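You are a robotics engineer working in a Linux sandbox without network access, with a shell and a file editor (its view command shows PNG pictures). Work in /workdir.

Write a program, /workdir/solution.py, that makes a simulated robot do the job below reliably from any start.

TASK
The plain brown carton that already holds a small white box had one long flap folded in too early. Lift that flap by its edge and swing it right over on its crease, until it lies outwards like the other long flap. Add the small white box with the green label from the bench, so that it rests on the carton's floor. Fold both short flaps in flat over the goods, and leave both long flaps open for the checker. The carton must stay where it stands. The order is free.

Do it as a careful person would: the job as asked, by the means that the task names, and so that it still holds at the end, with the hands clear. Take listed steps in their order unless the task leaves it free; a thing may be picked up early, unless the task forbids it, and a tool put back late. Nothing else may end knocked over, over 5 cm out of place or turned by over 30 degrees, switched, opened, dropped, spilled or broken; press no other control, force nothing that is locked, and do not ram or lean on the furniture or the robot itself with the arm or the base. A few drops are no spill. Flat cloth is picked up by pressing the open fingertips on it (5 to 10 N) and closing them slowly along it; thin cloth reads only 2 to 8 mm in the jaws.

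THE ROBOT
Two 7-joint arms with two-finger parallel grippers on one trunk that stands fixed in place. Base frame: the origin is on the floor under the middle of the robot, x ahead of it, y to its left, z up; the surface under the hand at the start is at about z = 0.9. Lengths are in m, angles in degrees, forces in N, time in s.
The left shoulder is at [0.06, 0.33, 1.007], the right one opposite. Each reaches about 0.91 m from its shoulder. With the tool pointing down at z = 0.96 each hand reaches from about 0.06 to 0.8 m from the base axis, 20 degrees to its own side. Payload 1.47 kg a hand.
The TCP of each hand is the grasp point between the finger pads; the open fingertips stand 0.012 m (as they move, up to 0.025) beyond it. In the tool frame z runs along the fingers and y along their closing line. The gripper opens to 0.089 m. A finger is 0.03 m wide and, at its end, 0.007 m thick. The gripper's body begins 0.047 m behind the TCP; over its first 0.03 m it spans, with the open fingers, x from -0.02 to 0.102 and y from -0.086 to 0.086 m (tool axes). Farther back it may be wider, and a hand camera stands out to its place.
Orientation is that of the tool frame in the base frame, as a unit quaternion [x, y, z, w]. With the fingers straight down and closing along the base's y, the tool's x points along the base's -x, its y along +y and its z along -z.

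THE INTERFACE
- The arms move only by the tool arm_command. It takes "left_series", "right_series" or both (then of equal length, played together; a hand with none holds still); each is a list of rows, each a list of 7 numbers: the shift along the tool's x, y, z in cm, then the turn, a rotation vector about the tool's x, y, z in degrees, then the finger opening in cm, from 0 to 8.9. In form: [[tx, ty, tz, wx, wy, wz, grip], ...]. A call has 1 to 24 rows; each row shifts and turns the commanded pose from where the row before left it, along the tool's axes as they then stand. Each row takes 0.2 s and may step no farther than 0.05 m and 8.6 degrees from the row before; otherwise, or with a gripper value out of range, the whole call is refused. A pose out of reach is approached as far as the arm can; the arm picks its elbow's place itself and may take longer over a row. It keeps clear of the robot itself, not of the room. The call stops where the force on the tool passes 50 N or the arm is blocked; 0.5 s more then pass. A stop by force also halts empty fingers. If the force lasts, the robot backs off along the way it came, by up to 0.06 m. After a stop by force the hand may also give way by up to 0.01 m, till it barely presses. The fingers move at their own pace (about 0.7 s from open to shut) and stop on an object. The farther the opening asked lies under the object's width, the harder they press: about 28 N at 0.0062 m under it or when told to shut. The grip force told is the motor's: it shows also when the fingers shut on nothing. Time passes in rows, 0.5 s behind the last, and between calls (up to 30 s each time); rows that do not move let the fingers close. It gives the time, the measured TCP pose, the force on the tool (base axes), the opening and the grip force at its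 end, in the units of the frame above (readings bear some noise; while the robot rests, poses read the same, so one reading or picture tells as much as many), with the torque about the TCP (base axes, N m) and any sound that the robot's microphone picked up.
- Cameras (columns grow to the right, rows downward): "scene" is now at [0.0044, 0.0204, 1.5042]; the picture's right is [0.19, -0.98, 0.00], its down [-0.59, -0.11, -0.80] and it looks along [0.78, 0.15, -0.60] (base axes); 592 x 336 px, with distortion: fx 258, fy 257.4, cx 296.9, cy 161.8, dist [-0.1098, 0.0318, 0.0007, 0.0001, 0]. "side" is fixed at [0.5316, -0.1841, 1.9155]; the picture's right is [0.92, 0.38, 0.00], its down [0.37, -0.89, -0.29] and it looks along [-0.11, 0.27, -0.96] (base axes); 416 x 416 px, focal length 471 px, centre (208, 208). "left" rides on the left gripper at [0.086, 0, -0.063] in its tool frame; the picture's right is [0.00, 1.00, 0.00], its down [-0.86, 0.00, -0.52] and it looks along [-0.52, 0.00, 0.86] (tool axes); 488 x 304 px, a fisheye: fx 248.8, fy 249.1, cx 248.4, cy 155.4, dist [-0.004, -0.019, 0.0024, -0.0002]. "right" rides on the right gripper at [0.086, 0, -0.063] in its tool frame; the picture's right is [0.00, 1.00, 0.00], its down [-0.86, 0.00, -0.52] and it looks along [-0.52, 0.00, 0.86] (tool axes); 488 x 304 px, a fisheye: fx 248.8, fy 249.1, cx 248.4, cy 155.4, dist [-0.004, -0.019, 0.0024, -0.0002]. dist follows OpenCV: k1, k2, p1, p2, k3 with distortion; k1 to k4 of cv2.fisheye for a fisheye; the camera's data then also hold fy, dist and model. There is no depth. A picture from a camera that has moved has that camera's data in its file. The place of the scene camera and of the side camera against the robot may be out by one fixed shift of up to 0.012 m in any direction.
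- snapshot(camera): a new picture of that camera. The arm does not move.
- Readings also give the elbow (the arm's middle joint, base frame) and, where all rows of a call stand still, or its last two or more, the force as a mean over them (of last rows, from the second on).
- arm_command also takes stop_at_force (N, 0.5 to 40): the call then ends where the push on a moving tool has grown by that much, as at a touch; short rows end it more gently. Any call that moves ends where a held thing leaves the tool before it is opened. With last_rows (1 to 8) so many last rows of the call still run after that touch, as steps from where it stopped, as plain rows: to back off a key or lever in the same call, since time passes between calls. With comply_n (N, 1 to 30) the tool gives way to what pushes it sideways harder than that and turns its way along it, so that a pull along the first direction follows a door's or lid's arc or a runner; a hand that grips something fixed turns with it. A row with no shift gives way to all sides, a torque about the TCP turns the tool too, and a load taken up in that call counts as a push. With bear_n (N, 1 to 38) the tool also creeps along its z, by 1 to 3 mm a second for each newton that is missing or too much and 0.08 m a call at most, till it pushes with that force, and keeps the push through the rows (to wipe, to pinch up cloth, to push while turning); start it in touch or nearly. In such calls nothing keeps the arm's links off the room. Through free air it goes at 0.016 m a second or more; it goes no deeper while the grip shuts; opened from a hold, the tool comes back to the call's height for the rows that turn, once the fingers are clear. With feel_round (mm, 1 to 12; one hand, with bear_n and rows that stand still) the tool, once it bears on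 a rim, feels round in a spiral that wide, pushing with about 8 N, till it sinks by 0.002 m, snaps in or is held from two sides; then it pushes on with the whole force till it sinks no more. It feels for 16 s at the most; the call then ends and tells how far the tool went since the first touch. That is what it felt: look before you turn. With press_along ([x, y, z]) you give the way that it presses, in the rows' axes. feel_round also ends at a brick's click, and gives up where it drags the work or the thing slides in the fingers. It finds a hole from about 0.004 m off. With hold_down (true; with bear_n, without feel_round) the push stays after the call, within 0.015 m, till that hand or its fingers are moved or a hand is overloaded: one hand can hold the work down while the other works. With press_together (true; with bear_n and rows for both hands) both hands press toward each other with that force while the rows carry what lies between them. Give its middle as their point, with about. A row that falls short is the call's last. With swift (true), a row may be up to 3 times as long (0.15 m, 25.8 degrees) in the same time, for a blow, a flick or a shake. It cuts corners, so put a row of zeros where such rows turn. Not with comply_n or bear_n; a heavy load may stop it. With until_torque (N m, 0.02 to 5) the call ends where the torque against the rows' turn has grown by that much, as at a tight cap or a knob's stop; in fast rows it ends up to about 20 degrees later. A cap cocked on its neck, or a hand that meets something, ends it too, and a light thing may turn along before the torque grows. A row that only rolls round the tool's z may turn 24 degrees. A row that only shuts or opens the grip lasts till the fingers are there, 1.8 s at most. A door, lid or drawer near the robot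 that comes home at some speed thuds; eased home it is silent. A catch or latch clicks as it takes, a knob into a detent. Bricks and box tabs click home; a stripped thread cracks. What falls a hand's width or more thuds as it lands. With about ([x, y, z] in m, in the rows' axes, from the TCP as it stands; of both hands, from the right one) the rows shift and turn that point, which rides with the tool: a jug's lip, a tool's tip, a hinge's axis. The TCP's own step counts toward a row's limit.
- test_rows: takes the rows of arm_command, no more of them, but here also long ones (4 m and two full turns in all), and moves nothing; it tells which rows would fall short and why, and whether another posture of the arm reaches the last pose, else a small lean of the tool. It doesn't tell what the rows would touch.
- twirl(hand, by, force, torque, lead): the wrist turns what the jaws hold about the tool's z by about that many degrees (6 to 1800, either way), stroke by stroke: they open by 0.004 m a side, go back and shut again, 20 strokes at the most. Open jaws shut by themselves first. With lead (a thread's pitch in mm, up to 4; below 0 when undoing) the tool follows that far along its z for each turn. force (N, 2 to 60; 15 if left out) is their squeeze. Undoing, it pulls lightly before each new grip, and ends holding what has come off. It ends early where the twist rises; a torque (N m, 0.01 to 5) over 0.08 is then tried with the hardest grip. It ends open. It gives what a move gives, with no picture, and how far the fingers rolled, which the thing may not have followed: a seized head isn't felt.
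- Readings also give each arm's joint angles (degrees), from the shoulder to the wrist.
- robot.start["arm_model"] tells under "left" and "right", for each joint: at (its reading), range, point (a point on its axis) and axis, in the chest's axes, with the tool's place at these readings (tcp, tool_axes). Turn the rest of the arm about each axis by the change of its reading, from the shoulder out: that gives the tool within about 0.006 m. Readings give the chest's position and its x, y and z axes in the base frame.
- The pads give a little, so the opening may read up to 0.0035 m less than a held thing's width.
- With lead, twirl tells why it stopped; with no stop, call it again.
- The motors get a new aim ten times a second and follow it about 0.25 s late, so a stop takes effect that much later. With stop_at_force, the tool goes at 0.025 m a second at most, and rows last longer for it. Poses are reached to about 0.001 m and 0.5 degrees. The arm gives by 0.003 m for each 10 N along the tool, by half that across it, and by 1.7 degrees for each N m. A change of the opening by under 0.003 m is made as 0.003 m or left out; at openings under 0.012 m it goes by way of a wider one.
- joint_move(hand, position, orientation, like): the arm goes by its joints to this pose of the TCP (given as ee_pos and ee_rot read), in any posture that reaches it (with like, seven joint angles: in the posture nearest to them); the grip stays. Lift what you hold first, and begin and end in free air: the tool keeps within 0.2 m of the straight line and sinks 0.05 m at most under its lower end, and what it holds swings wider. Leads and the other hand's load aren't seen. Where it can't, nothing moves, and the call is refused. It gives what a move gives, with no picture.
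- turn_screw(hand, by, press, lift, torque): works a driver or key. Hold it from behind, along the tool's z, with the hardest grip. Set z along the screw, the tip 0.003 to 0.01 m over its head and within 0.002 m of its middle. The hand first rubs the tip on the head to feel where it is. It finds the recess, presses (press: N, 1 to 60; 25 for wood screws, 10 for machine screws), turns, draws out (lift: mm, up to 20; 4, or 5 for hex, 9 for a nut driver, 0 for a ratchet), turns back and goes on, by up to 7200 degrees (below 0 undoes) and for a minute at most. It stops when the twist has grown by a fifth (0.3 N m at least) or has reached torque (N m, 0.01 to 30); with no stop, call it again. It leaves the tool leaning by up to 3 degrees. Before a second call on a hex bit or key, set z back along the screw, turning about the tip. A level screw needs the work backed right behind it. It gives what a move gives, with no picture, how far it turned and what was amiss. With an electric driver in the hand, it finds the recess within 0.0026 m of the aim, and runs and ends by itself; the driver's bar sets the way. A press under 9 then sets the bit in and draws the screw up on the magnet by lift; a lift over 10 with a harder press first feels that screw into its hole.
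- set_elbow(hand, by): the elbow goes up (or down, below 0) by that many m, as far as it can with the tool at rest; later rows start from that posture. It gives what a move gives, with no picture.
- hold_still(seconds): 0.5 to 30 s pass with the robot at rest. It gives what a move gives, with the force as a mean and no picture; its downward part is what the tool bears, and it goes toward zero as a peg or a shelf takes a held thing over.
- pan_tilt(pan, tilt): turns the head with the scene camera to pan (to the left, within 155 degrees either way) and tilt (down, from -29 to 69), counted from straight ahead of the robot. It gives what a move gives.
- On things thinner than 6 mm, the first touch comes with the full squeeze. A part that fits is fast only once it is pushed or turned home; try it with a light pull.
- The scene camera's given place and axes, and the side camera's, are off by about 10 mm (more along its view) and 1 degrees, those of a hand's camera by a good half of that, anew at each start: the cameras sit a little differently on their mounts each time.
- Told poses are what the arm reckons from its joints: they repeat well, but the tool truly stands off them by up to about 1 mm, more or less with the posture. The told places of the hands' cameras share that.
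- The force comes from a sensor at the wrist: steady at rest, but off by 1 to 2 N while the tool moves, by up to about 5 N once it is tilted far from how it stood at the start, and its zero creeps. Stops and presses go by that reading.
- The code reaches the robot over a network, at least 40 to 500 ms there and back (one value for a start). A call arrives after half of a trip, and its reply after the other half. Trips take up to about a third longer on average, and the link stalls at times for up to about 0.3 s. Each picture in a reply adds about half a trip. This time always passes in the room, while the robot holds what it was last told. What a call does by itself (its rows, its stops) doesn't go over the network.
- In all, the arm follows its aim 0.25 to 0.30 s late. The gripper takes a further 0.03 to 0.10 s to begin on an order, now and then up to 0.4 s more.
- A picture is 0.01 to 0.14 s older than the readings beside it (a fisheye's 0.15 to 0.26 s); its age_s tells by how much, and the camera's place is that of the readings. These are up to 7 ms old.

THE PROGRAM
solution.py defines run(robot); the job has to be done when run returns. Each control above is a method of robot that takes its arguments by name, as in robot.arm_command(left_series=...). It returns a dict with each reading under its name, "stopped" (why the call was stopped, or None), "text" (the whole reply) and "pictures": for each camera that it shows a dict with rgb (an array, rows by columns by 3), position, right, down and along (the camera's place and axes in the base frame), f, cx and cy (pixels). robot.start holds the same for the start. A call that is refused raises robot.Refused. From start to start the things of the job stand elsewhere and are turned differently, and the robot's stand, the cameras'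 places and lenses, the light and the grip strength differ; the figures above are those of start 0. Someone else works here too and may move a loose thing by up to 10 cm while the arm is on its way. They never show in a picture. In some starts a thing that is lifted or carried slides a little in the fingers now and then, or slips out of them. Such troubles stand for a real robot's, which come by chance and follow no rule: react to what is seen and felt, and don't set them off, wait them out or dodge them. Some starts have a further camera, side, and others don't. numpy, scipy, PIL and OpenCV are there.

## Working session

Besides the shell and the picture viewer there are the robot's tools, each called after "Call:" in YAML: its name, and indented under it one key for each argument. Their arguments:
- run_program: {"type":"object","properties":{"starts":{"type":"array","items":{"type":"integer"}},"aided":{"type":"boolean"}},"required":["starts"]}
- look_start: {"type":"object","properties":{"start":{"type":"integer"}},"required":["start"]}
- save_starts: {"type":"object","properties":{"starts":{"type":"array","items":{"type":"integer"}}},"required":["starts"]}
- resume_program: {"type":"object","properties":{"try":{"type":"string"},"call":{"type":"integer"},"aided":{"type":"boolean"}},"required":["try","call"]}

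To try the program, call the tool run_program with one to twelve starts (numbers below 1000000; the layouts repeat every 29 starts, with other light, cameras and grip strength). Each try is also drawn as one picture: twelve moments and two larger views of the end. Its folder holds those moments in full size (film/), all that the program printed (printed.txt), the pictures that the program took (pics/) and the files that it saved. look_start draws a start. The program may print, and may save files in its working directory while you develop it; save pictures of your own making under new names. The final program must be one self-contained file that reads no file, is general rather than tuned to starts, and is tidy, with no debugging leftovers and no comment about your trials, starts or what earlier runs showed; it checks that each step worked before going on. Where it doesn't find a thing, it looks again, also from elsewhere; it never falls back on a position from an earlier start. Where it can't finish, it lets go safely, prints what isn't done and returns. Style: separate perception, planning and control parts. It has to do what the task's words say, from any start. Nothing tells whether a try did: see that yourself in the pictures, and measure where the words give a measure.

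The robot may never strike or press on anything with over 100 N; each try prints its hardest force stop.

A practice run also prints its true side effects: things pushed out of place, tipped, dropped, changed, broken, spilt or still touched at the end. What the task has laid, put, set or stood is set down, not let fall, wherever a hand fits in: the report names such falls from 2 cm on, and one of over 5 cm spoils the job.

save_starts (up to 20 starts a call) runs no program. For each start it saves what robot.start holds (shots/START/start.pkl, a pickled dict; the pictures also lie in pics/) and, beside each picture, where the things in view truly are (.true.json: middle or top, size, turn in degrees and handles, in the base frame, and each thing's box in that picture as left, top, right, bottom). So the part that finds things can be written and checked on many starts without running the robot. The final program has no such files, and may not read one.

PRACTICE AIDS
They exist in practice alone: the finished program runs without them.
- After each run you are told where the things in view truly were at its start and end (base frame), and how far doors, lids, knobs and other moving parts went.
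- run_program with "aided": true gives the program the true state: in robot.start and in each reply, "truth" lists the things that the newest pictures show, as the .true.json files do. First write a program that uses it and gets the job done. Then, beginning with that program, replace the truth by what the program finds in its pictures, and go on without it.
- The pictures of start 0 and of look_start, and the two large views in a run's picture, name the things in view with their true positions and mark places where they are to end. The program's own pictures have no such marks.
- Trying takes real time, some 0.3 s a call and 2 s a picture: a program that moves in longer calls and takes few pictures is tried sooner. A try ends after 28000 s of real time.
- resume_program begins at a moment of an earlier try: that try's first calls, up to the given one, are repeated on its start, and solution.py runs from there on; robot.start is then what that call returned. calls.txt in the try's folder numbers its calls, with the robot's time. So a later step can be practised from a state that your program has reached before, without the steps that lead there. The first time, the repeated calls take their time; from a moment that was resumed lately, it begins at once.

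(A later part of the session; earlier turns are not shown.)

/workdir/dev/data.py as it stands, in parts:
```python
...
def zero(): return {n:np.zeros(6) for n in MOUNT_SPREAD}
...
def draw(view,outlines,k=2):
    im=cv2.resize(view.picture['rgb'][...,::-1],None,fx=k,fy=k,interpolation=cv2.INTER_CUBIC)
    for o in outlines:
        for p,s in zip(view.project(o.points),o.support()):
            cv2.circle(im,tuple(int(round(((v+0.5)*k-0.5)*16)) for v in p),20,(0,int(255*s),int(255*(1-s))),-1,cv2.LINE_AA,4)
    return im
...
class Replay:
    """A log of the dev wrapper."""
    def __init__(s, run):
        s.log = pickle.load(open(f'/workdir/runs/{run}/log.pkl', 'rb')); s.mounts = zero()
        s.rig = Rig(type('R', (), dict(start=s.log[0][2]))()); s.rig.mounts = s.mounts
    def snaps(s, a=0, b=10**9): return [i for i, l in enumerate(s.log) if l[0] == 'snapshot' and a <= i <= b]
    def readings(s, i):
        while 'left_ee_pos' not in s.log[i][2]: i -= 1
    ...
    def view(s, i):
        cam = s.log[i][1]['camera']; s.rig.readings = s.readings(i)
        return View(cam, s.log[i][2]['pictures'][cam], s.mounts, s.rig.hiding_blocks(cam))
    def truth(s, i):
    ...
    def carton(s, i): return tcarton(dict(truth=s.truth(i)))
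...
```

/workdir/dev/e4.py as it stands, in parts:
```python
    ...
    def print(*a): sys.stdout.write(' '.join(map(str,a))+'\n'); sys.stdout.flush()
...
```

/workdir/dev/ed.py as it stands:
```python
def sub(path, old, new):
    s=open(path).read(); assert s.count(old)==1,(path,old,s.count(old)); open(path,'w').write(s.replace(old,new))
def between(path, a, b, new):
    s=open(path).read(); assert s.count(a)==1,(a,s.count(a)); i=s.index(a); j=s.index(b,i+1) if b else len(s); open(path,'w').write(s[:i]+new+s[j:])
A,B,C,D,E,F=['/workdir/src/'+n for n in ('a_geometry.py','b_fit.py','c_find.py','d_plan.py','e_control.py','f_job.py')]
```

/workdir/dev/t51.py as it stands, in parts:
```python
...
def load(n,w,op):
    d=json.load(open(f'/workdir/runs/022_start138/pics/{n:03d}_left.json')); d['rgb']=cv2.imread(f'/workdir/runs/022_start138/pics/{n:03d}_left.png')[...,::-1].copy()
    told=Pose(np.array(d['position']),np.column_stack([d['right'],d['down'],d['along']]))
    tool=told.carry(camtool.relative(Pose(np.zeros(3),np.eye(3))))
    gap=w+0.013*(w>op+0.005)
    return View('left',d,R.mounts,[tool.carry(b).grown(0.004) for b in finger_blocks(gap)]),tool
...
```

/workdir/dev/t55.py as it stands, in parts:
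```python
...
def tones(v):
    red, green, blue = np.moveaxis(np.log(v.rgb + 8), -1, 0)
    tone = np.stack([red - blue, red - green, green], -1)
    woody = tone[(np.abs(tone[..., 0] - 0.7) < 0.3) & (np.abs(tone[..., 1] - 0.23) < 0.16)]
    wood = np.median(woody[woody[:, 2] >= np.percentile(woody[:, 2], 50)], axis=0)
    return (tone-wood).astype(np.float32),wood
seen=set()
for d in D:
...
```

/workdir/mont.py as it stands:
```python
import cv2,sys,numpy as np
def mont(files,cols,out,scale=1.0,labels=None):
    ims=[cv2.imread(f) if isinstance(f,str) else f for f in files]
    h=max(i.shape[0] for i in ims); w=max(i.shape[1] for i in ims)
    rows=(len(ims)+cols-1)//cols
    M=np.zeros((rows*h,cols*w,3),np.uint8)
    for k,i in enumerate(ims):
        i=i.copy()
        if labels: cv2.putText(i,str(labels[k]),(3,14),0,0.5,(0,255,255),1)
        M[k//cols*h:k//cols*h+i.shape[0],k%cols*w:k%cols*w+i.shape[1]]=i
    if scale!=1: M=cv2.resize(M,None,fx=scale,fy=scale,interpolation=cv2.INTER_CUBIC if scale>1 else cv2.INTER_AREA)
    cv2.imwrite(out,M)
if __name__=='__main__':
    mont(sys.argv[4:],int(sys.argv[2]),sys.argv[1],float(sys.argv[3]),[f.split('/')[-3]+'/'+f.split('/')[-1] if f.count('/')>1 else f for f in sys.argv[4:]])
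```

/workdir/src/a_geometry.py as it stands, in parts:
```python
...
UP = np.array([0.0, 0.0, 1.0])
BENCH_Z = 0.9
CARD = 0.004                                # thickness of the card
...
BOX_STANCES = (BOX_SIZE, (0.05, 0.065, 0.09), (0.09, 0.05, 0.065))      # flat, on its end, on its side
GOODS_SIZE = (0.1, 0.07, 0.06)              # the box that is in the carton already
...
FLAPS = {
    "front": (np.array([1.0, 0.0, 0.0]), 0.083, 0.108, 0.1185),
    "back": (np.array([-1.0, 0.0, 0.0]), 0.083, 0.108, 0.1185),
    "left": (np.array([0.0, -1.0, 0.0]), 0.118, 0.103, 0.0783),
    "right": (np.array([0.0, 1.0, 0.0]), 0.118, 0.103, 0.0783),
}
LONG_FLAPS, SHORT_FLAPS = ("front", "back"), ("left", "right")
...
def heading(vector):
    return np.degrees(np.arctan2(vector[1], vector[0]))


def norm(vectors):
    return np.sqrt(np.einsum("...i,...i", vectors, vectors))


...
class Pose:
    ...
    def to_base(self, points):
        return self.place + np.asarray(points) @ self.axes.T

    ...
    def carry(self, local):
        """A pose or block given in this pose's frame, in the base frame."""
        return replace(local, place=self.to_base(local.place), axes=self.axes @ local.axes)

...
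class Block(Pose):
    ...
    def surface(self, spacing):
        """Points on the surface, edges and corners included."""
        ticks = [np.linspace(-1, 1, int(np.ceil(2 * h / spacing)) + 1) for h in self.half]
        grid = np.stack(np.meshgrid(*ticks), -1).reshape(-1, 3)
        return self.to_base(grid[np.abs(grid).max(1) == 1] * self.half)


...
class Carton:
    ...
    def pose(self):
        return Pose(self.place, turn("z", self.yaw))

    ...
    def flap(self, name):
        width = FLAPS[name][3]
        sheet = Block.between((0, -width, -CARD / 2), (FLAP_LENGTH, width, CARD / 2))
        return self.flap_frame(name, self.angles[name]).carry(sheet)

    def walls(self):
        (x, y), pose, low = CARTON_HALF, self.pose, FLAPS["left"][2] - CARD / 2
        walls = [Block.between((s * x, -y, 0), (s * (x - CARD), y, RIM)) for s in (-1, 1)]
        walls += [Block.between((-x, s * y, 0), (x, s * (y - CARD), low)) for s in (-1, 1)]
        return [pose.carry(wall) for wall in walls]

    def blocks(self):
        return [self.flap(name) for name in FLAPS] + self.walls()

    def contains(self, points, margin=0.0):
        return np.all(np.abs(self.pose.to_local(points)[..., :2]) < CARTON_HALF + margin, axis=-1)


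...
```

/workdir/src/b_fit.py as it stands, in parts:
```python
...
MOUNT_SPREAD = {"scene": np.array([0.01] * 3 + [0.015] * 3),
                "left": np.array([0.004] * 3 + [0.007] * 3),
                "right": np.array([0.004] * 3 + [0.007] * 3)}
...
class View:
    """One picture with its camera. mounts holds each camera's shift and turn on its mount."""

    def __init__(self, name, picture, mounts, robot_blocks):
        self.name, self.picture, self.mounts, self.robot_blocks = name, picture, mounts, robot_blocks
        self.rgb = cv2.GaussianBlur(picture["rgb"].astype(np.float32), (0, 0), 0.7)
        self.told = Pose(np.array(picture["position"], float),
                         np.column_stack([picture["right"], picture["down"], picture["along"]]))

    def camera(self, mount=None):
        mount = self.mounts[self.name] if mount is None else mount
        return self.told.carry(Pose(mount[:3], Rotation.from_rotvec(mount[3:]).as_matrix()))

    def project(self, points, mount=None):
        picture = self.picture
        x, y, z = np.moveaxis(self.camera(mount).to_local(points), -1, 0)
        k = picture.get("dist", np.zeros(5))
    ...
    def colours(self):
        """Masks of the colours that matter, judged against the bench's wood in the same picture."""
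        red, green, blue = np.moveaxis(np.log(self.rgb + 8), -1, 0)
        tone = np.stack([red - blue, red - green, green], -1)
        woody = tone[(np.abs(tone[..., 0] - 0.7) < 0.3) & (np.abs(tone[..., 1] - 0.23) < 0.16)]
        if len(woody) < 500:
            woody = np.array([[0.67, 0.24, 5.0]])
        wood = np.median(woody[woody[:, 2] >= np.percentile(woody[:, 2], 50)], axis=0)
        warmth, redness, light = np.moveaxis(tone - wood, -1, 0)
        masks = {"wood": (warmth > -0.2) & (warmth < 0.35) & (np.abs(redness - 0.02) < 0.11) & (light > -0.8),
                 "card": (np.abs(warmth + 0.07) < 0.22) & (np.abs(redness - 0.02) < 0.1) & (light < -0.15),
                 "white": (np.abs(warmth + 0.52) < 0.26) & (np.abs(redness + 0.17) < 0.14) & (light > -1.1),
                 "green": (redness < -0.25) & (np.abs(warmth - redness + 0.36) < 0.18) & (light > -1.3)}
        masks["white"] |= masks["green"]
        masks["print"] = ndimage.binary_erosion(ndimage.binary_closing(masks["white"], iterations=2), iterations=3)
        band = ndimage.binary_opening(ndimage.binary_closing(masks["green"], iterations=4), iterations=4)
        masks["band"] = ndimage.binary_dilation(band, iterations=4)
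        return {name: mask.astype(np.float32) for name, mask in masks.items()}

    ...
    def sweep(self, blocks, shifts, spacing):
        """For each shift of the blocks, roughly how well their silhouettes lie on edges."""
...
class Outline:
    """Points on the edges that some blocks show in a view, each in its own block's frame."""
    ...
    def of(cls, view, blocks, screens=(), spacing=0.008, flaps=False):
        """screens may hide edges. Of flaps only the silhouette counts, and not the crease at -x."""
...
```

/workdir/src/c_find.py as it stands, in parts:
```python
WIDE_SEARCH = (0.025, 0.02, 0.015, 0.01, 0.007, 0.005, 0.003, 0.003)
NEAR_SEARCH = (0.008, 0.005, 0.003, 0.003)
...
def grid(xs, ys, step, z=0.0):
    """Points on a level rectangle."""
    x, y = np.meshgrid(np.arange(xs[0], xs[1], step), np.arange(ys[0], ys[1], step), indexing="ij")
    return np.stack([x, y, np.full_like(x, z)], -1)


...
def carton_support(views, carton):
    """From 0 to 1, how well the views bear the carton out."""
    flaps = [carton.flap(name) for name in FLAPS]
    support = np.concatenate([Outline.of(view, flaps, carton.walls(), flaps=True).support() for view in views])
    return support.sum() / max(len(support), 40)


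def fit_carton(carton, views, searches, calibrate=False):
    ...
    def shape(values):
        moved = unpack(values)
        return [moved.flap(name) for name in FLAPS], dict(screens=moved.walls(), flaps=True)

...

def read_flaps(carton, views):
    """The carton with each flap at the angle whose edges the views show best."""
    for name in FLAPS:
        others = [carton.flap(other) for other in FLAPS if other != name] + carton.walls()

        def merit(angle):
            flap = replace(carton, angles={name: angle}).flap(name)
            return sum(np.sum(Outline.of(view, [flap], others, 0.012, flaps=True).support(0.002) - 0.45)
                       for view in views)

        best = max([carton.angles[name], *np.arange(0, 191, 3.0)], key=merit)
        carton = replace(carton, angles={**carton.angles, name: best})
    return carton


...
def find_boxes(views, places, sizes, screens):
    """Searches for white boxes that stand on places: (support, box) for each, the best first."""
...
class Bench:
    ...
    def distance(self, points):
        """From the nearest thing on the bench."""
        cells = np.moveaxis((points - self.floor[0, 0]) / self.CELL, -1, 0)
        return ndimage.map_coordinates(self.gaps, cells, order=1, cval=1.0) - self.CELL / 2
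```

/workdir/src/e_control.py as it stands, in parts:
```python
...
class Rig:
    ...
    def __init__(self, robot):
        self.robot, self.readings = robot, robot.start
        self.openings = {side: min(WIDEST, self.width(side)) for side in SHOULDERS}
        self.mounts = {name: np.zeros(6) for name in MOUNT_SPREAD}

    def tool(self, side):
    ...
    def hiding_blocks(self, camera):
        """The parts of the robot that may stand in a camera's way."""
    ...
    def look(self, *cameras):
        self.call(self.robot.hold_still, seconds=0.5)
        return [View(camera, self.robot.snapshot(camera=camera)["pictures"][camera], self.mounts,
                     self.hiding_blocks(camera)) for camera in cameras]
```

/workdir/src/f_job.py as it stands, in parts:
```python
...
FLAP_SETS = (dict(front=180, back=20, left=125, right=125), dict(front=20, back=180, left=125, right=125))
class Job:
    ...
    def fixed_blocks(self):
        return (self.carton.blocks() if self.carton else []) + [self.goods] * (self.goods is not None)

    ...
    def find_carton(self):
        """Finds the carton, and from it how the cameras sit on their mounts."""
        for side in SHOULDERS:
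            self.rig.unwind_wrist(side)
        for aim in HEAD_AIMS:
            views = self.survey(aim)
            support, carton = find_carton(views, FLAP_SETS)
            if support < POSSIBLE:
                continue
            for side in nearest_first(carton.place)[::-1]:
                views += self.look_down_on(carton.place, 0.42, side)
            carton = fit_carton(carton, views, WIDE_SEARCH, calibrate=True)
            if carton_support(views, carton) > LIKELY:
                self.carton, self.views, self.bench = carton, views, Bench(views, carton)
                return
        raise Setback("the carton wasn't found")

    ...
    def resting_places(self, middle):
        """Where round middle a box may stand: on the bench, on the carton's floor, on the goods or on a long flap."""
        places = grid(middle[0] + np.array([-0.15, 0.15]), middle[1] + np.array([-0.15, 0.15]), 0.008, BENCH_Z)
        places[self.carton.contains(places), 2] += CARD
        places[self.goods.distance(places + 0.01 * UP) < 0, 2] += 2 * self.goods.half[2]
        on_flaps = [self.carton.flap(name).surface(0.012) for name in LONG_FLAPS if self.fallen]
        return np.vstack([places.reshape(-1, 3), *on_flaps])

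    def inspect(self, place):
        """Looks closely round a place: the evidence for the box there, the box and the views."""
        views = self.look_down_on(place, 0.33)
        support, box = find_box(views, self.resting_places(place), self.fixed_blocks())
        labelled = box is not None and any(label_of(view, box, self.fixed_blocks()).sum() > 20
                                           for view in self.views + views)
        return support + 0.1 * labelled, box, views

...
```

```bash
cd /workdir && python3 - <<'E'
exec(open('/workdir/dev/ed.py').read())
sub(B,'''    """One picture with its camera. mounts holds each camera's shift and turn on its mount."""

    def __init__(self, name, picture, mounts, robot_blocks):
        self.name, self.picture, self.mounts, self.robot_blocks = name, picture, mounts, robot_blocks
''','''    """One picture with its camera.

    For each camera, mounts holds its shift and turn on its mount, and casts how warm the bench looks to it.
    """

    def __init__(self, name, picture, mounts, casts, robot_blocks):
        self.name, self.picture, self.mounts, self.casts, self.robot_blocks = name, picture, mounts, casts, robot_blocks
''')
sub(B,'''        """Masks of the colours that matter, judged against the bench's wood in the same picture."""
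''','''        """Masks of the colours that matter, judged against the bench's wood.

        Card may fill a picture and pass for wood, so white is judged by the camera's first picture, an overview.
        """
''')
sub(B,'''        wood = np.median(woody[woody[:, 2] >= np.percentile(woody[:, 2], 50)], axis=0)
        warmth, redness, light = np.moveaxis(tone - wood, -1, 0)
''','''        wood = woody[woody[:, 2] >= np.percentile(woody[:, 2], 50)]
        warmth, redness, light = np.moveaxis(tone - np.median(wood, axis=0), -1, 0)
        pallor = self.casts.setdefault(self.name, np.percentile(wood[:, 0], 80)) - tone[..., 0]
''')
sub(B,'''"white": (np.abs(warmth + 0.52) < 0.26) & (np.abs(redness + 0.17) < 0.14)''','''"white": (np.abs(pallor - 0.565) < 0.285) & (np.abs(redness + 0.17) < 0.14)''')
sub(E,'''        self.mounts = {name: np.zeros(6) for name in MOUNT_SPREAD}
''','''        self.mounts, self.casts = {name: np.zeros(6) for name in MOUNT_SPREAD}, {}
''')
sub(E,'''["pictures"][camera], self.mounts,
''','''["pictures"][camera], self.mounts, self.casts,
''')
sub('/workdir/dev/data.py',"s.mounts, s.rig.hiding_blocks(cam))","s.mounts, s.rig.casts, s.rig.hiding_blocks(cam))")
sub('/workdir/dev/data.py',"s.rig.mounts = s.mounts\n","s.rig.mounts = s.mounts\n        for i in s.snaps()[:3]: s.view(i).colours\n")
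E
cat > dev/t58.py <<'E'
from data import *
D=pickle.load(open('/workdir/dev/insp.pkl','rb')); first=pickle.load(open('/workdir/dev/first.pkl','rb'))
old={}; exec(''.join(open(f).read() for f in sorted(glob.glob('/workdir/src_bak4/*.py'))),old)
cnt={}; part=int(sys.argv[1]); keep=[]
for d in D:
    cnt[d['run']]=cnt.get(d['run'],0)+1
    if cnt[d['run']]<=7 or d['run'] in('021_start134',): keep.append(d)
res=[]
for d in keep[part::2]:
    casts={c:first[d['run'],c][0][1] for c in MOUNT_SPREAD}
    J=Job.__new__(Job); J.carton=d['carton']; J.goods=d['goods']; J.fallen=False
    vn=[View(r['name'],r['pic'],d['mounts'],casts,r['blocks']) for r in d['views']]
    vo=[old['View'](r['name'],r['pic'],d['mounts'],r['blocks']) for r in d['views']]
    P=J.resting_places(d['place'])
    (so,bo),(sn,bn)=[(find_boxes(v,P,BOX_STANCES,J.fixed_blocks()) or [(0,None)])[0] for v in (vo,vn)]
    f=lambda b:'None' if b is None else '%s y%.0f h%.0f'%(b.place,heading(b.axes[:,0])%180,b.half[2]*2000)
    res.append((so,sn))
    if abs(so-sn)>0.04 or (max(so,sn)>0.55 and norm(bo.place-bn.place)>0.002): print(d['run'],d['i'],'old %.2f %s new %.2f %s'%(so,f(bo),sn,f(bn)))
res=np.array(res); good=res.max(1)>0.68
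print(len(res),'good',np.percentile(res[good],[0,10,50],axis=0).T,'bad',np.percentile(res[~good],[50,90,100],axis=0).T)
E
(timeout 570 python3 -u dev/t58.py 0 > v/0.txt 2>&1 & timeout 570 python3 -u dev/t58.py 1 > v/1.txt 2>&1; wait); cat v/0.txt v/1.txt
```

```text
021_start134 155 old 0.50 [ 0.529 -0.125  0.929] y119 h50 new 0.80 [ 0.529 -0.125  0.929] y119 h50
021_start134 247 old 0.49 [0.221 0.506 0.932] y90 h65 new 0.43 [0.221 0.506 0.932] y90 h65
021_start134 263 old 0.32 [ 0.212 -0.012  0.925] y89 h50 new 0.45 [ 0.497 -0.106  0.949] y32 h90
76 good [[0.503 0.773 0.835]
 [0.706 0.77  0.832]] bad [[0.366 0.492 0.493]
 [0.393 0.489 0.493]]
021_start134 109 old 0.32 [ 0.53  -0.233  0.989] y90 h50 new 0.80 [ 0.529 -0.125  0.929] y119 h50
021_start134 253 old 0.39 [0.22  0.271 0.945] y0 h90 new 0.31 [0.209 0.29  0.925] y99 h50
021_start134 269 old 0.30 [ 0.201 -0.472  0.925] y0 h50 new 0.43 [ 0.495 -0.241  0.989] y98 h50
021_start134 299 old 0.27 [ 0.603 -0.466  0.932] y146 h65 new 0.66 [ 0.535 -0.258  1.009] y1 h90
76 good [[0.32  0.772 0.85 ]
 [0.736 0.773 0.843]] bad [[0.355 0.388 0.391]
 [0.373 0.427 0.658]]
```

```bash
cd /workdir && cat > dev/t59.py <<'E'
from data import *
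D=pickle.load(open('/workdir/dev/insp.pkl','rb')); first=pickle.load(open('/workdir/dev/first.pkl','rb'))
d=[d for d in D if d['run']=='021_start134' and d['i']==299][0]
casts={c:first[d['run'],c][0][1] for c in MOUNT_SPREAD}
J=Job.__new__(Job); J.carton=d['carton']; J.goods=d['goods']; J.fallen=False
vn=[View(r['name'],r['pic'],d['mounts'],casts,r['blocks']) for r in d['views']]
s,b=find_boxes(vn,J.resting_places(d['place']),BOX_STANCES,J.fixed_blocks())[0]; print(s,b,d['place'])
ims=[draw(v,[Outline.of(v,[b],J.fixed_blocks(),0.005)],2) for v in vn]+[cv2.resize((np.stack([v.colours['card'],v.colours['green'],v.colours['white']],-1)*255).astype(np.uint8),None,fx=2,fy=2,interpolation=0) for v in vn]
mont(ims,2,'/workdir/v/a.png',0.75)
E
timeout 200 python3 -u dev/t59.py
```

```text
0.658279349173361 Block(place=array([ 0.535, -0.258,  1.009]), axes=array([[ 1.   , -0.016,  0.   ],
       [ 0.016,  1.   ,  0.   ],
       [ 0.   ,  0.   ,  1.   ]]), half=array([0.025, 0.033, 0.045])) [ 0.55 -0.35  0.9 ]
```

View /workdir/v/a.png

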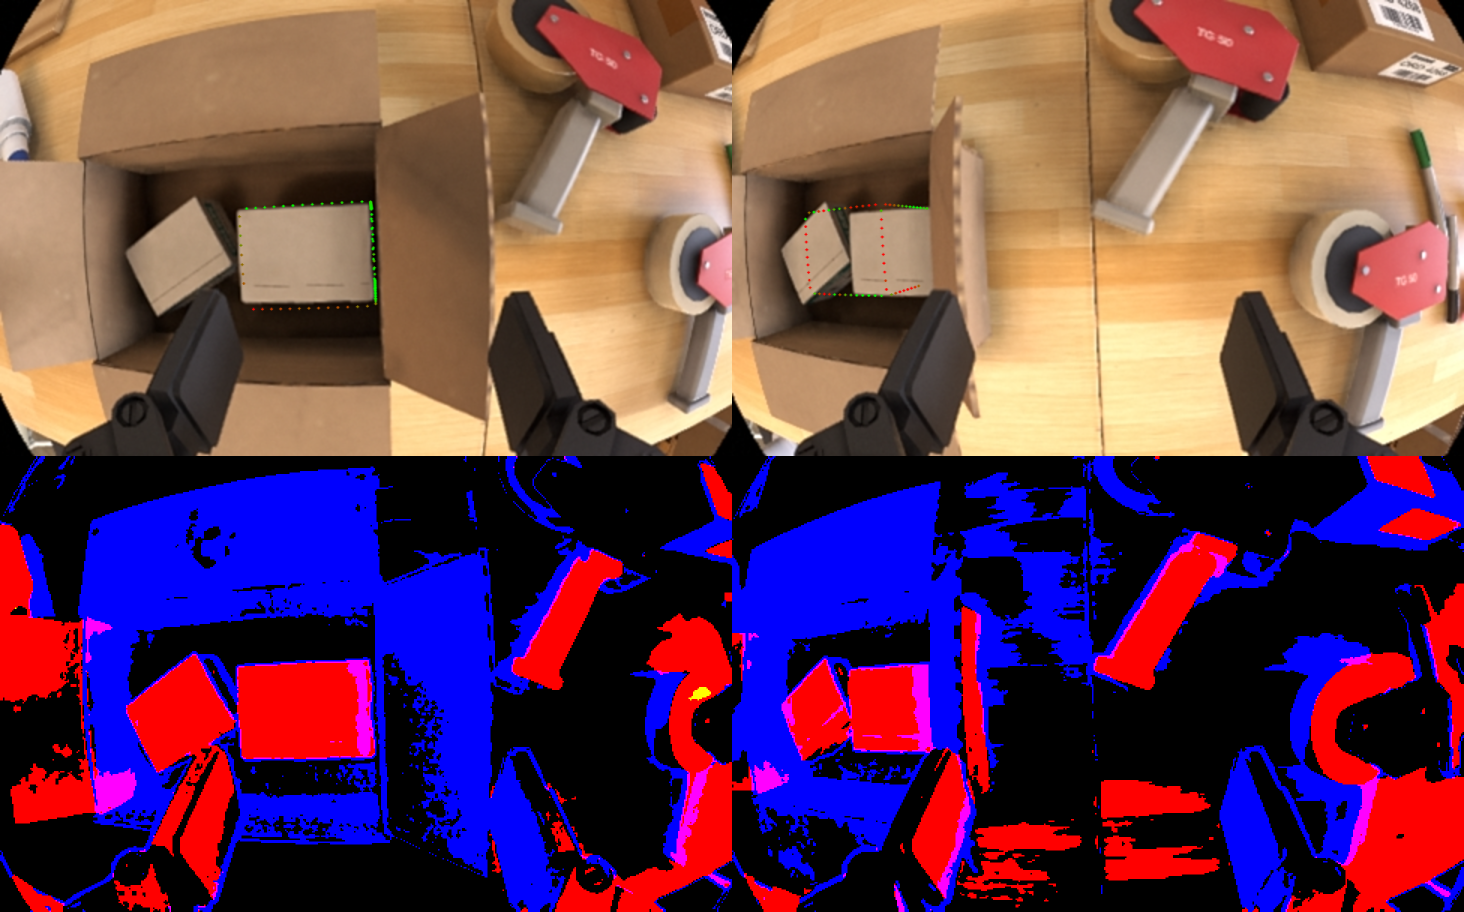

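```bash
cd /workdir && python3 - <<'E'
exec(open('/workdir/dev/ed.py').read())
between(F,'''    def resting_places(self, middle):''','''    def inspect(self, place):''','''    def resting_places(self, middle):
        """Where round middle the box may stand: on the bench or the carton's floor, and after a fall also higher."""
        places = grid(middle[0] + np.array([-0.15, 0.15]), middle[1] + np.array([-0.15, 0.15]), 0.008, BENCH_Z)
        places[self.carton.contains(places), 2] += CARD
        under_goods = self.goods.distance(places + 0.01 * UP) < 0
        higher = [places[under_goods] + 2 * self.goods.half[2] * UP]
        higher += [self.carton.flap(name).surface(0.012) for name in LONG_FLAPS]
        return np.vstack([places[~under_goods]] + higher * self.fallen)

''')
E
cat > dev/t60.py <<'E'
# first steps of each run, old against new: carton, goods, far search
from data import *
D=pickle.load(open('/workdir/dev/insp.pkl','rb'))
old={}; exec(''.join(open(f).read() for f in sorted(glob.glob('/workdir/src_bak4/*.py'))),old)
runs=[r for r in sorted({d['run'] for d in D}) if r[:3] in('013','014','019','020','021','023')]
for run in runs[int(sys.argv[1])::int(sys.argv[2])]:
    R=Replay(run); d=[d for d in D if d['run']==run and d['sup']>0.75][0]; o=[]
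    snaps=R.snaps(); k=[n for n,i in enumerate(snaps) if R.log[i][1]['camera']=='scene'][1]
    for mode in ('old','new'):
        R.mounts.update(zero())
        get=(lambda i:R.view(i)) if mode=='new' else (lambda i:(lambda v:old['View'](v.name,v.picture,v.mounts,v.robot_blocks))(R.view(i)))
        views=[get(i) for i in snaps[:7]]
        sup,c=find_carton(views[:3],FLAP_SETS); c=fit_carton(c,views,WIDE_SEARCH,calibrate=True); s1=carton_support(views,c)
        views=[get(i) for i in snaps[k-2:k+3]]
        c=fit_carton(replace(c,angles={**c.angles,'back':180.}),views,NEAR_SEARCH); s2=carton_support(views,c)
        floor=c.pose.to_base(grid((-0.05, 0.05), (-0.09, 0.09), 0.008, CARD).reshape(-1, 3))
        sg,g=find_boxes(views, floor, [GOODS_SIZE], c.blocks())[0]
        places = grid((0.15, 0.75), (-0.6, 0.7), 0.01, BENCH_Z).reshape(-1, 3)
        found=find_boxes(views, places[~c.contains(places)], BOX_STANCES, c.blocks()+[g])
        t=[s for s,b in found if norm((b.place-d['at'])[:2])<0.04]; f=[s for s,b in found if norm((b.place-d['at'])[:2])>0.1]
        o.append('%.2f %.2f %.2f [%.1f %.1f] goods %.2f %.3f far %.2f/%.2f'%(sup,s1,s2,c.angles['front'],c.angles['back'],sg,g.place[1]-c.place[1],max(t,default=0),max(f,default=0)))
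    print(run[9:],' | '.join(o))
E
(timeout 575 python3 -u dev/t60.py 0 2 > v/0.txt 2>&1 & timeout 575 python3 -u dev/t60.py 1 2 > v/1.txt 2>&1; wait); cat v/0.txt v/1.txt
```

```text
47 0.90 0.91 0.92 [180.8 179.8] goods 0.84 -0.059 far 0.88/0.51 | 0.90 0.90 0.92 [180.8 179.8] goods 0.84 -0.059 far 0.88/0.51
49 0.90 0.93 0.90 [181.1 181.0] goods 0.82 -0.059 far 0.83/0.52 | 0.90 0.93 0.90 [181.1 181.0] goods 0.82 -0.059 far 0.83/0.52
52 0.92 0.93 0.90 [180.7 179.3] goods 0.84 -0.059 far 0.91/0.53 | 0.92 0.93 0.90 [180.7 179.3] goods 0.84 -0.059 far 0.91/0.53
53 0.91 0.89 0.90 [181.1 181.0] goods 0.81 -0.059 far 0.71/0.51 | 0.91 0.89 0.90 [181.1 181.0] goods 0.81 -0.059 far 0.71/0.50
55 0.91 0.86 0.82 [181.3 180.4] goods 0.77 -0.059 far 0.68/0.44 | 0.91 0.85 0.82 [181.3 180.5] goods 0.81 -0.059 far 0.69/0.44
57 0.92 0.92 0.91 [180.9 180.0] goods 0.83 -0.059 far 0.83/0.32 | 0.92 0.92 0.91 [180.9 180.0] goods 0.83 -0.059 far 0.83/0.32
117 0.91 0.92 0.92 [181.3 180.8] goods 0.84 -0.059 far 0.76/0.35 | 0.91 0.92 0.92 [181.3 180.8] goods 0.84 -0.059 far 0.76/0.35
119 0.90 0.92 0.91 [181.1 180.6] goods 0.86 -0.059 far 0.80/0.53 | 0.90 0.92 0.91 [181.1 180.6] goods 0.86 -0.059 far 0.80/0.53
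121 0.91 0.92 0.91 [181.0 180.8] goods 0.80 -0.059 far 0.85/0.51 | 0.91 0.92 0.91 [181.0 180.8] goods 0.80 -0.059 far 0.85/0.51
123 0.91 0.91 0.91 [180.8 180.6] goods 0.86 -0.059 far 0.86/0.51 | 0.91 0.91 0.91 [180.8 180.6] goods 0.85 -0.059 far 0.86/0.51
125 0.92 0.92 0.91 [180.9 179.9] goods 0.74 -0.059 far 0.89/0.53 | 0.92 0.92 0.91 [180.9 179.9] goods 0.74 -0.059 far 0.89/0.53
127 0.92 0.93 0.92 [181.2 179.6] goods 0.81 -0.059 far 0.82/0.53 | 0.92 0.93 0.92 [181.2 179.6] goods 0.81 -0.059 far 0.82/0.53
129 0.94 0.94 0.93 [181.0 181.0] goods 0.87 -0.059 far 0.92/0.37 | 0.94 0.94 0.93 [181.0 181.0] goods 0.87 -0.059 far 0.92/0.37
131 0.93 0.93 0.90 [181.1 179.6] goods 0.80 -0.059 far 0.84/0.34 | 0.93 0.93 0.90 [181.1 179.6] goods 0.80 -0.059 far 0.84/0.34
133 0.92 0.93 0.92 [180.4 180.3] goods 0.84 -0.059 far 0.80/0.51 | 0.92 0.93 0.92 [180.4 180.3] goods 0.84 -0.059 far 0.80/0.51
135 0.91 0.94 0.92 [180.5 181.4] goods 0.83 -0.059 far 0.91/0.52 | 0.91 0.94 0.92 [180.5 181.4] goods 0.83 -0.059 far 0.91/0.52
137 0.89 0.83 0.76 [181.4 180.3] goods 0.71 -0.059 far 0.84/0.46 | 0.89 0.83 0.75 [181.4 180.3] goods 0.73 -0.059 far 0.83/0.45
48 0.92 0.92 0.92 [181.4 181.6] goods 0.85 -0.060 far 0.90/0.46 | 0.92 0.92 0.92 [181.4 181.6] goods 0.84 -0.060 far 0.90/0.46
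50 0.90 0.91 0.90 [181.1 179.9] goods 0.79 -0.059 far 0.86/0.52 | 0.90 0.91 0.90 [181.1 179.9] goods 0.79 -0.059 far 0.86/0.52
47 0.91 0.91 0.92 [180.7 179.0] goods 0.85 -0.059 far 0.88/0.52 | 0.91 0.91 0.92 [180.7 179.0] goods 0.85 -0.059 far 0.88/0.52
54 0.92 0.93 0.92 [181.1 180.6] goods 0.80 -0.059 far 0.87/0.32 | 0.92 0.93 0.92 [181.1 180.6] goods 0.80 -0.059 far 0.87/0.32
56 0.93 0.93 0.92 [181.0 181.6] goods 0.84 -0.059 far 0.88/0.34 | 0.93 0.93 0.92 [181.0 181.6] goods 0.85 -0.059 far 0.88/0.34
116 0.92 0.93 0.92 [180.8 180.6] goods 0.82 -0.059 far 0.82/0.55 | 0.92 0.93 0.92 [180.8 180.6] goods 0.82 -0.059 far 0.82/0.55
118 0.90 0.91 0.88 [181.2 182.9] goods 0.83 -0.060 far 0.85/0.32 | 0.90 0.91 0.88 [181.2 182.9] goods 0.83 -0.060 far 0.84/0.33
120 0.93 0.92 0.90 [181.2 180.8] goods 0.80 -0.059 far 0.86/0.54 | 0.93 0.92 0.90 [181.2 180.8] goods 0.80 -0.059 far 0.86/0.50
122 0.91 0.92 0.91 [181.2 180.7] goods 0.83 -0.059 far 0.89/0.33 | 0.91 0.92 0.91 [181.2 180.7] goods 0.83 -0.059 far 0.89/0.33
124 0.93 0.93 0.92 [180.7 180.9] goods 0.84 -0.059 far 0.84/0.48 | 0.93 0.93 0.92 [180.7 180.9] goods 0.83 -0.059 far 0.84/0.48
126 0.90 0.92 0.91 [181.2 179.4] goods 0.78 -0.059 far 0.80/0.51 | 0.90 0.92 0.91 [181.2 179.4] goods 0.78 -0.059 far 0.80/0.51
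128 0.93 0.94 0.92 [181.2 179.4] goods 0.87 -0.059 far 0.78/0.50 | 0.93 0.94 0.92 [181.2 179.4] goods 0.87 -0.059 far 0.78/0.49
130 0.89 0.91 0.92 [181.4 179.8] goods 0.83 -0.060 far 0.81/0.50 | 0.89 0.91 0.92 [181.4 179.8] goods 0.83 -0.060 far 0.80/0.50
132 0.93 0.93 0.92 [181.4 181.0] goods 0.84 -0.060 far 0.91/0.44 | 0.93 0.93 0.92 [181.4 181.0] goods 0.83 -0.060 far 0.91/0.43
134 0.93 0.89 0.87 [181.4 179.6] goods 0.79 -0.060 far 0.89/0.50 | 0.93 0.89 0.87 [181.4 179.6] goods 0.79 -0.060 far 0.89/0.50
136 0.91 0.92 0.91 [181.2 180.6] goods 0.84 -0.059 far 0.82/0.50 | 0.91 0.92 0.91 [181.2 180.6] goods 0.84 -0.059 far 0.82/0.50
138 0.88 0.84 0.76 [182.1 180.4] goods 0.67 -0.059 far 0.80/0.47 | 0.88 0.84 0.76 [182.1 180.4] goods 0.67 -0.059 far 0.80/0.46
```

```bash
cd /workdir && cat > dev/t61.py <<'E'
from data import *
for run in sys.argv[1:]:
    R=Replay(run); snaps=R.snaps(); k=[n for n,i in enumerate(snaps) if R.log[i][1]['camera']=='scene'][1]
    views=[R.view(i) for i in snaps[:7]]
    sup,c=find_carton(views[:3],FLAP_SETS); c=fit_carton(c,views,WIDE_SEARCH,calibrate=True)
    print(run,c.place,c.yaw,{k:round(float(v),1) for k,v in c.angles.items()}); print({n:(m*1000).round().tolist() for n,m in R.mounts.items()})
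    print([(v.name,round(carton_support([v],c),2)) for v in views])
    v2=[R.view(i) for i in snaps[k-2:k+3]]; c2=fit_carton(replace(c,angles={**c.angles,'back':180.}),v2,NEAR_SEARCH)
    print([(v.name,round(carton_support([v],c2),2)) for v in v2])
def crop(v,c):
    p=v.project(c.place+0.1*UP).astype(int); H,W=v.rgb.shape[:2]; x0=np.clip(p[0]-120,0,W-240); y0=np.clip(p[1]-100,0,H-200)
    return draw(v,[Outline.of(v,[c.flap(n) for n in FLAPS],c.walls(),flaps=True)],2)[2*y0:2*y0+400,2*x0:2*x0+480]
mont([crop(v,c) for v in views]+[crop(v,c2) for v in v2[2:4]],3,'/workdir/v/a.png',1.0)
E
timeout 300 python3 -u dev/t61.py 021_start136 020_start128 014_start55 021_start137 023_start138
```

```text
021_start136 [ 0.53  -0.081  0.9  ] 0.27770442832480424 {'front': 180.9, 'back': 21.3, 'left': 125.1, 'right': 125.0}
{'scene': [4.0, 4.0, 1.0, 5.0, 8.0, -1.0], 'left': [5.0, 2.0, 4.0, -6.0, 5.0, -7.0], 'right': [3.0, -3.0, -1.0, -0.0, 6.0, -4.0]}
[('scene', np.float64(0.88)), ('left', np.float64(0.9)), ('right', np.float64(0.95)), ('left', np.float64(0.93)), ('left', np.float64(0.93)), ('right', np.float64(0.94)), ('right', np.float64(0.94))]
[('right', np.float64(0.92)), ('right', np.float64(0.9)), ('scene', np.float64(0.89)), ('left', np.float64(0.91)), ('right', np.float64(0.95))]
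020_start128 [ 0.531 -0.13   0.9  ] 0.0077968437777726374 {'front': 180.8, 'back': 21.1, 'left': 124.5, 'right': 125.0}
{'scene': [-8.0, 1.0, -0.0, 5.0, -4.0, -24.0], 'left': [3.0, 6.0, -7.0, -0.0, -1.0, -2.0], 'right': [5.0, 2.0, -8.0, -3.0, -5.0, 3.0]}
[('scene', np.float64(0.92)), ('left', np.float64(0.92)), ('right', np.float64(0.94)), ('left', np.float64(0.95)), ('left', np.float64(0.95)), ('right', np.float64(0.96)), ('right', np.float64(0.94))]
[('right', np.float64(0.95)), ('right', np.float64(0.88)), ('scene', np.float64(0.94)), ('left', np.float64(0.93)), ('right', np.float64(0.92))]
014_start55 [ 0.529 -0.13   0.9  ] -0.07815680446163474 {'front': 180.8, 'back': 21.2, 'left': 125.8, 'right': 123.9}
{'scene': [-1.0, 3.0, -11.0, 4.0, -2.0, -13.0], 'left': [2.0, -2.0, -7.0, 0.0, -10.0, -3.0], 'right': [2.0, -0.0, 7.0, -10.0, -4.0, 9.0]}
[('scene', np.float64(0.46)), ('left', np.float64(0.94)), ('right', np.float64(0.92)), ('left', np.float64(0.92)), ('left', np.float64(0.93)), ('right', np.float64(0.95)), ('right', np.float64(0.92))]
[('right', np.float64(0.94)), ('right', np.float64(0.88)), ('scene', np.float64(0.47)), ('left', np.float64(0.93)), ('right', np.float64(0.95))]
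021_start137 [ 0.529 -0.081  0.9  ] 0.014131858576692958 {'front': 180.9, 'back': 21.2, 'left': 125.2, 'right': 124.3}
{'scene': [6.0, 2.0, 23.0, -4.0, -4.0, 8.0], 'left': [3.0, 3.0, 12.0, 6.0, -6.0, -14.0], 'right': [-0.0, -7.0, 4.0, 2.0, 0.0, 3.0]}
[('scene', np.float64(0.34)), ('left', np.float64(0.91)), ('right', np.float64(0.92)), ('left', np.float64(0.92)), ('left', np.float64(0.93)), ('right', np.float64(0.95)), ('right', np.float64(0.88))]
[('right', np.float64(0.96)), ('right', np.float64(0.84)), ('scene', np.float64(0.25)), ('left', np.float64(0.92)), ('right', np.float64(0.93))]
023_start138 [ 0.629 -0.031  0.9  ] -0.027013791464839454 {'front': 181.7, 'back': 21.0, 'left': 124.6, 'right': 124.9}
{'scene': [12.0, -28.0, 44.0, -38.0, 8.0, 23.0], 'left': [-1.0, -1.0, -10.0, -8.0, 14.0, -1.0], 'right': [-4.0, -3.0, -5.0, 4.0, -5.0, 0.0]}
[('scene', np.float64(0.48)), ('left', np.float64(0.9)), ('right', np.float64(0.9)), ('left', np.float64(0.93)), ('left', np.float64(0.91)), ('right', np.float64(0.92)), ('right', np.float64(0.93))]
[('right', np.float64(0.91)), ('right', np.float64(0.85)), ('scene', np.float64(0.41)), ('left', np.float64(0.88)), ('right', np.float64(0.89))]
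```

View /workdir/v/a.png

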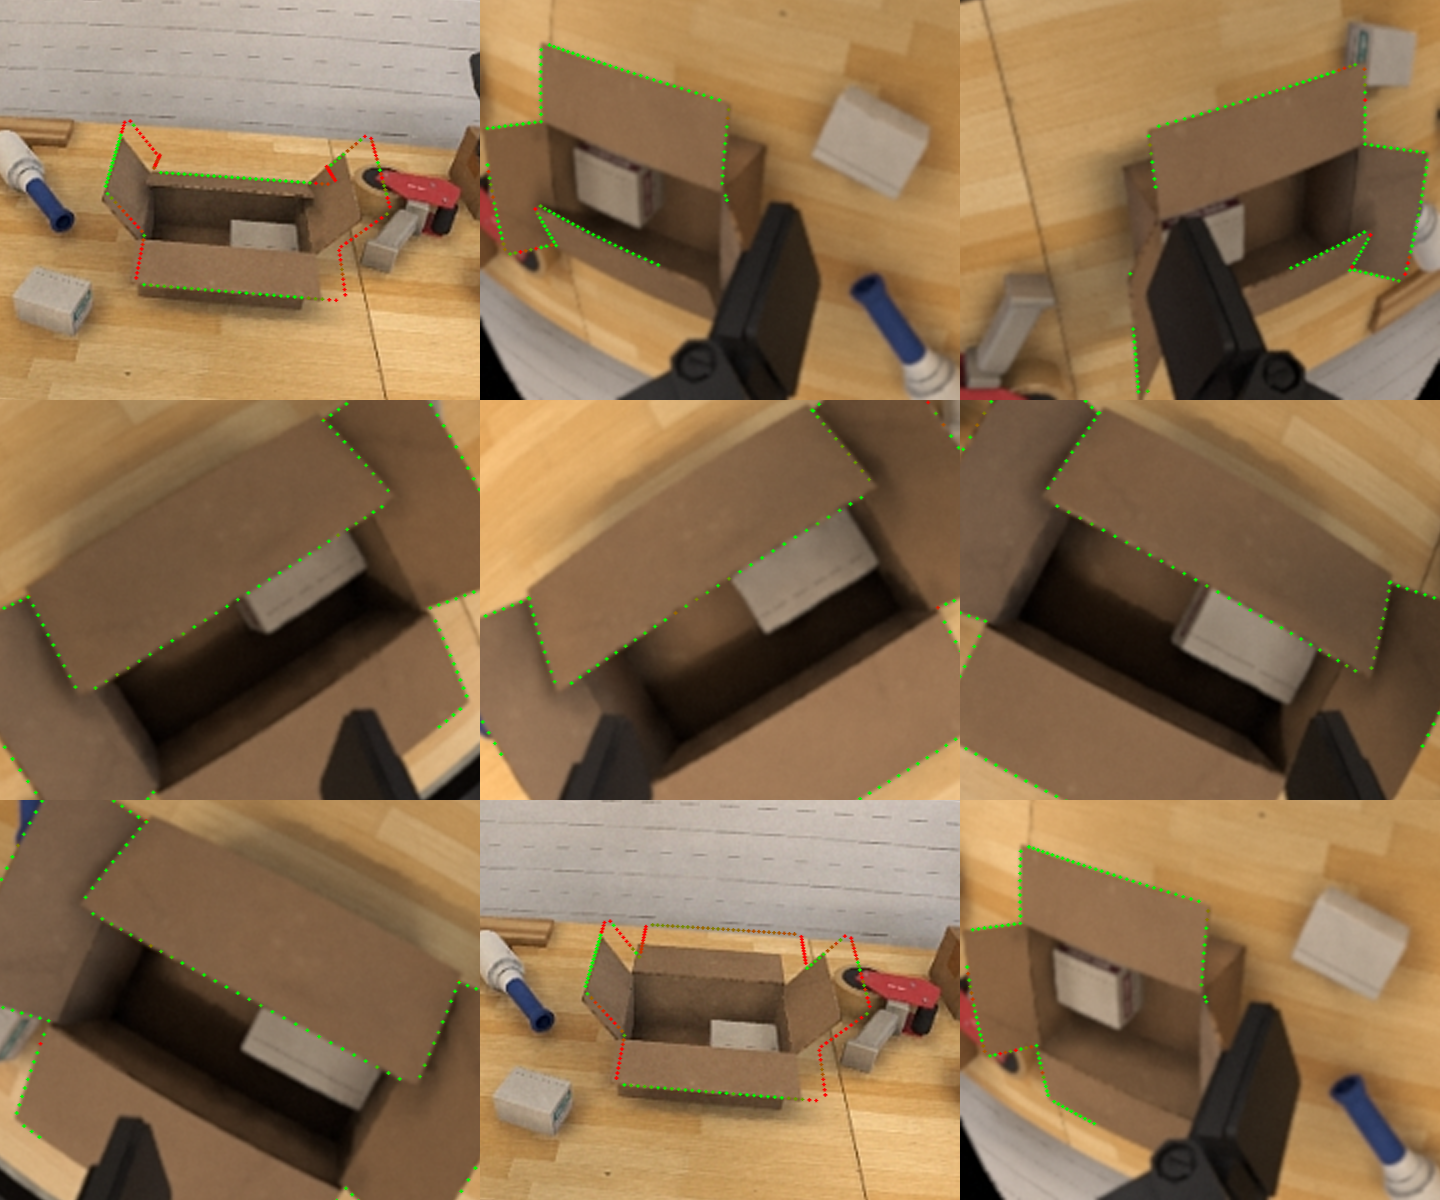

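```bash
cd /workdir && python3 - <<'E'
exec(open('/workdir/dev/ed.py').read())
sub(C,'''def read_flaps(carton, views):''','''def realign(view, carton):
    """Turns a camera on its mount so that the carton's edges lie about on the picture's, however far off it was."""
    view.mounts[view.name] = np.zeros(6)
    shifts = grid((-0.08, 0.08), (-0.08, 0.08), 0.004).reshape(-1, 3)
    scores = view.sweep([carton.flap(name) for name in FLAPS], shifts @ view.told.axes.T, 0.012)
    right, down, _ = shifts[scores.argmax()] / norm(carton.place - view.told.place)
    view.mounts[view.name] = np.array([0, 0, 0, down, -right, 0])


def read_flaps(carton, views):''')
sub(F,'''            carton = fit_carton(carton, views, WIDE_SEARCH, calibrate=True)
            if carton_support''','''            realign(views[0], carton)
            carton = fit_carton(carton, views, WIDE_SEARCH, calibrate=True)
            if carton_support''')
E
cat > dev/t62.py <<'E'
from data import *
D=pickle.load(open('/workdir/dev/insp.pkl','rb')); first=pickle.load(open('/workdir/dev/first.pkl','rb')); rng=np.random.default_rng(1)
runs=[r for r in sorted({d['run'] for d in D}) if r[:3] in('013','014','019','020','021','023')]
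for run in runs[int(sys.argv[1])::int(sys.argv[2])]:
    R=Replay(run); snaps=R.snaps(); o=[]
    for extra in (0,1):
        R.mounts.update(zero()); views=[R.view(i) for i in snaps[:7]]
        if extra:
            e=rng.normal(size=6)*np.array([.008,.008,.02,.02,.02,.015]); views[0].told=views[0].told.carry(Pose(e[:3],Rotation.from_rotvec(e[3:]).as_matrix()))
        sup,c0=find_carton(views[:3],FLAP_SETS); m=dict(R.mounts)
        a=fit_carton(c0,views,WIDE_SEARCH,calibrate=True); s0=carton_support(views[:1],a)
        R.mounts.update(m); realign(views[0],c0); c=fit_carton(c0,views,WIDE_SEARCH,calibrate=True)
        o.append('%.2f old %.2f new %.2f/%.2f %s'%(sup,s0,carton_support(views[:1],c),carton_support(views[1:],c),'' if extra else (R.mounts['scene']*1000).round().astype(int).tolist()))
    print(run[9:],' | '.join(o))
E
(timeout 575 python3 -u dev/t62.py 0 2 > v/0.txt 2>&1 & timeout 575 python3 -u dev/t62.py 1 2 > v/1.txt 2>&1; wait); cat v/0.txt v/1.txt
```

```text
47 0.90 old 0.90 new 0.90/0.90 [-1, -3, -7, 8, -19, 13] | 0.73 old 0.44 new 0.90/0.90 
49 0.90 old 0.88 new 0.88/0.93 [-1, -2, -10, 17, 2, 1] | 0.91 old 0.88 new 0.88/0.93 
52 0.92 old 0.92 new 0.92/0.93 [-1, -1, -14, 4, 0, 7] | 0.92 old 0.92 new 0.92/0.93 
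53 0.91 old 0.87 new 0.87/0.89 [-3, 5, -4, 2, -1, -3] | 0.91 old 0.86 new 0.86/0.89 
55 0.91 old 0.46 new 0.87/0.93 [14, -3, 3, -2, 16, 1] | 0.91 old 0.50 new 0.87/0.93 
57 0.92 old 0.93 new 0.93/0.92 [6, 2, 1, -14, 2, 18] | 0.71 old 0.33 new 0.93/0.92 
117 0.91 old 0.91 new 0.91/0.92 [5, 10, -16, 4, 2, -8] | 0.91 old 0.49 new 0.91/0.92 
119 0.90 old 0.87 new 0.87/0.93 [0, 1, 8, 16, -5, -4] | 0.90 old 0.87 new 0.87/0.93 
121 0.91 old 0.90 new 0.90/0.93 [-5, 16, 6, 17, -4, 2] | 0.91 old 0.89 new 0.89/0.93 
123 0.91 old 0.89 new 0.89/0.92 [11, -1, -21, -4, 10, -3] | 0.72 old 0.43 new 0.88/0.92 
125 0.92 old 0.90 new 0.90/0.92 [7, -2, 1, 7, -4, 4] | 0.73 old 0.90 new 0.90/0.92 
127 0.92 old 0.87 new 0.87/0.94 [-6, 17, -11, 4, -12, -6] | 0.92 old 0.87 new 0.87/0.94 
129 0.94 old 0.95 new 0.95/0.94 [0, 0, -13, 6, -1, 3] | 0.94 old 0.95 new 0.95/0.94 
131 0.93 old 0.94 new 0.94/0.92 [12, -4, 8, 16, 6, 6] | 0.93 old 0.52 new 0.94/0.93 
133 0.92 old 0.91 new 0.91/0.94 [-6, 8, -15, -6, 5, -15] | 0.92 old 0.91 new 0.91/0.94 
135 0.91 old 0.91 new 0.91/0.94 [7, 10, -19, -6, 13, 6] | 0.93 old 0.91 new 0.91/0.94 
137 0.89 old 0.34 new 0.84/0.92 [7, -2, -5, 25, 4, 3] | 0.89 old 0.86 new 0.86/0.92 
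48 0.92 old 0.90 new 0.90/0.93 [12, -10, 12, 2, -5, 4] | 0.75 old 0.44 new 0.89/0.93 
50 0.90 old 0.88 new 0.87/0.92 [-7, 4, -3, 7, 2, -26] | 0.91 old 0.88 new 0.88/0.92 
47 0.91 old 0.91 new 0.91/0.91 [-2, -5, -5, 5, -16, 12] | 0.92 old 0.91 new 0.91/0.91 
54 0.92 old 0.90 new 0.90/0.93 [6, -5, -2, 4, -5, -9] | 0.91 old 0.89 new 0.89/0.93 
56 0.93 old 0.93 new 0.93/0.93 [-18, -3, -10, -5, -18, -5] | 0.93 old 0.93 new 0.93/0.93 
116 0.92 old 0.89 new 0.89/0.94 [3, 3, -7, 4, 2, 11] | 0.78 old 0.43 new 0.89/0.94 
118 0.90 old 0.90 new 0.90/0.91 [7, 8, -4, -4, -1, -3] | 0.70 old 0.52 new 0.90/0.91 
120 0.93 old 0.90 new 0.90/0.93 [10, -4, 7, -1, 3, -4] | 0.93 old 0.90 new 0.90/0.93 
122 0.91 old 0.89 new 0.89/0.93 [-5, 1, -9, 11, 0, 0] | 0.91 old 0.89 new 0.89/0.93 
124 0.93 old 0.93 new 0.92/0.93 [1, 19, -13, -2, -2, -2] | 0.78 old 0.92 new 0.92/0.93 
126 0.90 old 0.88 new 0.88/0.92 [18, -2, 9, -2, -12, 12] | 0.90 old 0.88 new 0.88/0.92 
128 0.93 old 0.92 new 0.92/0.94 [-8, 1, 0, 5, -4, -24] | 0.93 old 0.92 new 0.92/0.94 
130 0.89 old 0.85 new 0.85/0.92 [2, -5, -4, 17, 2, -4] | 0.89 old 0.86 new 0.86/0.92 
132 0.93 old 0.93 new 0.93/0.93 [8, -5, 10, 13, -12, 5] | 0.77 old 0.51 new 0.94/0.93 
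134 0.93 old 0.91 new 0.91/0.88 [12, -16, -10, -2, 7, 7] | 0.93 old 0.91 new 0.91/0.89 
136 0.91 old 0.88 new 0.88/0.93 [4, 4, 1, 5, 8, -1] | 0.91 old 0.88 new 0.88/0.93 
138 0.88 old 0.48 new 0.87/0.92 [7, 7, -12, 19, 29, 15] | 0.88 old 0.49 new 0.86/0.92 
```

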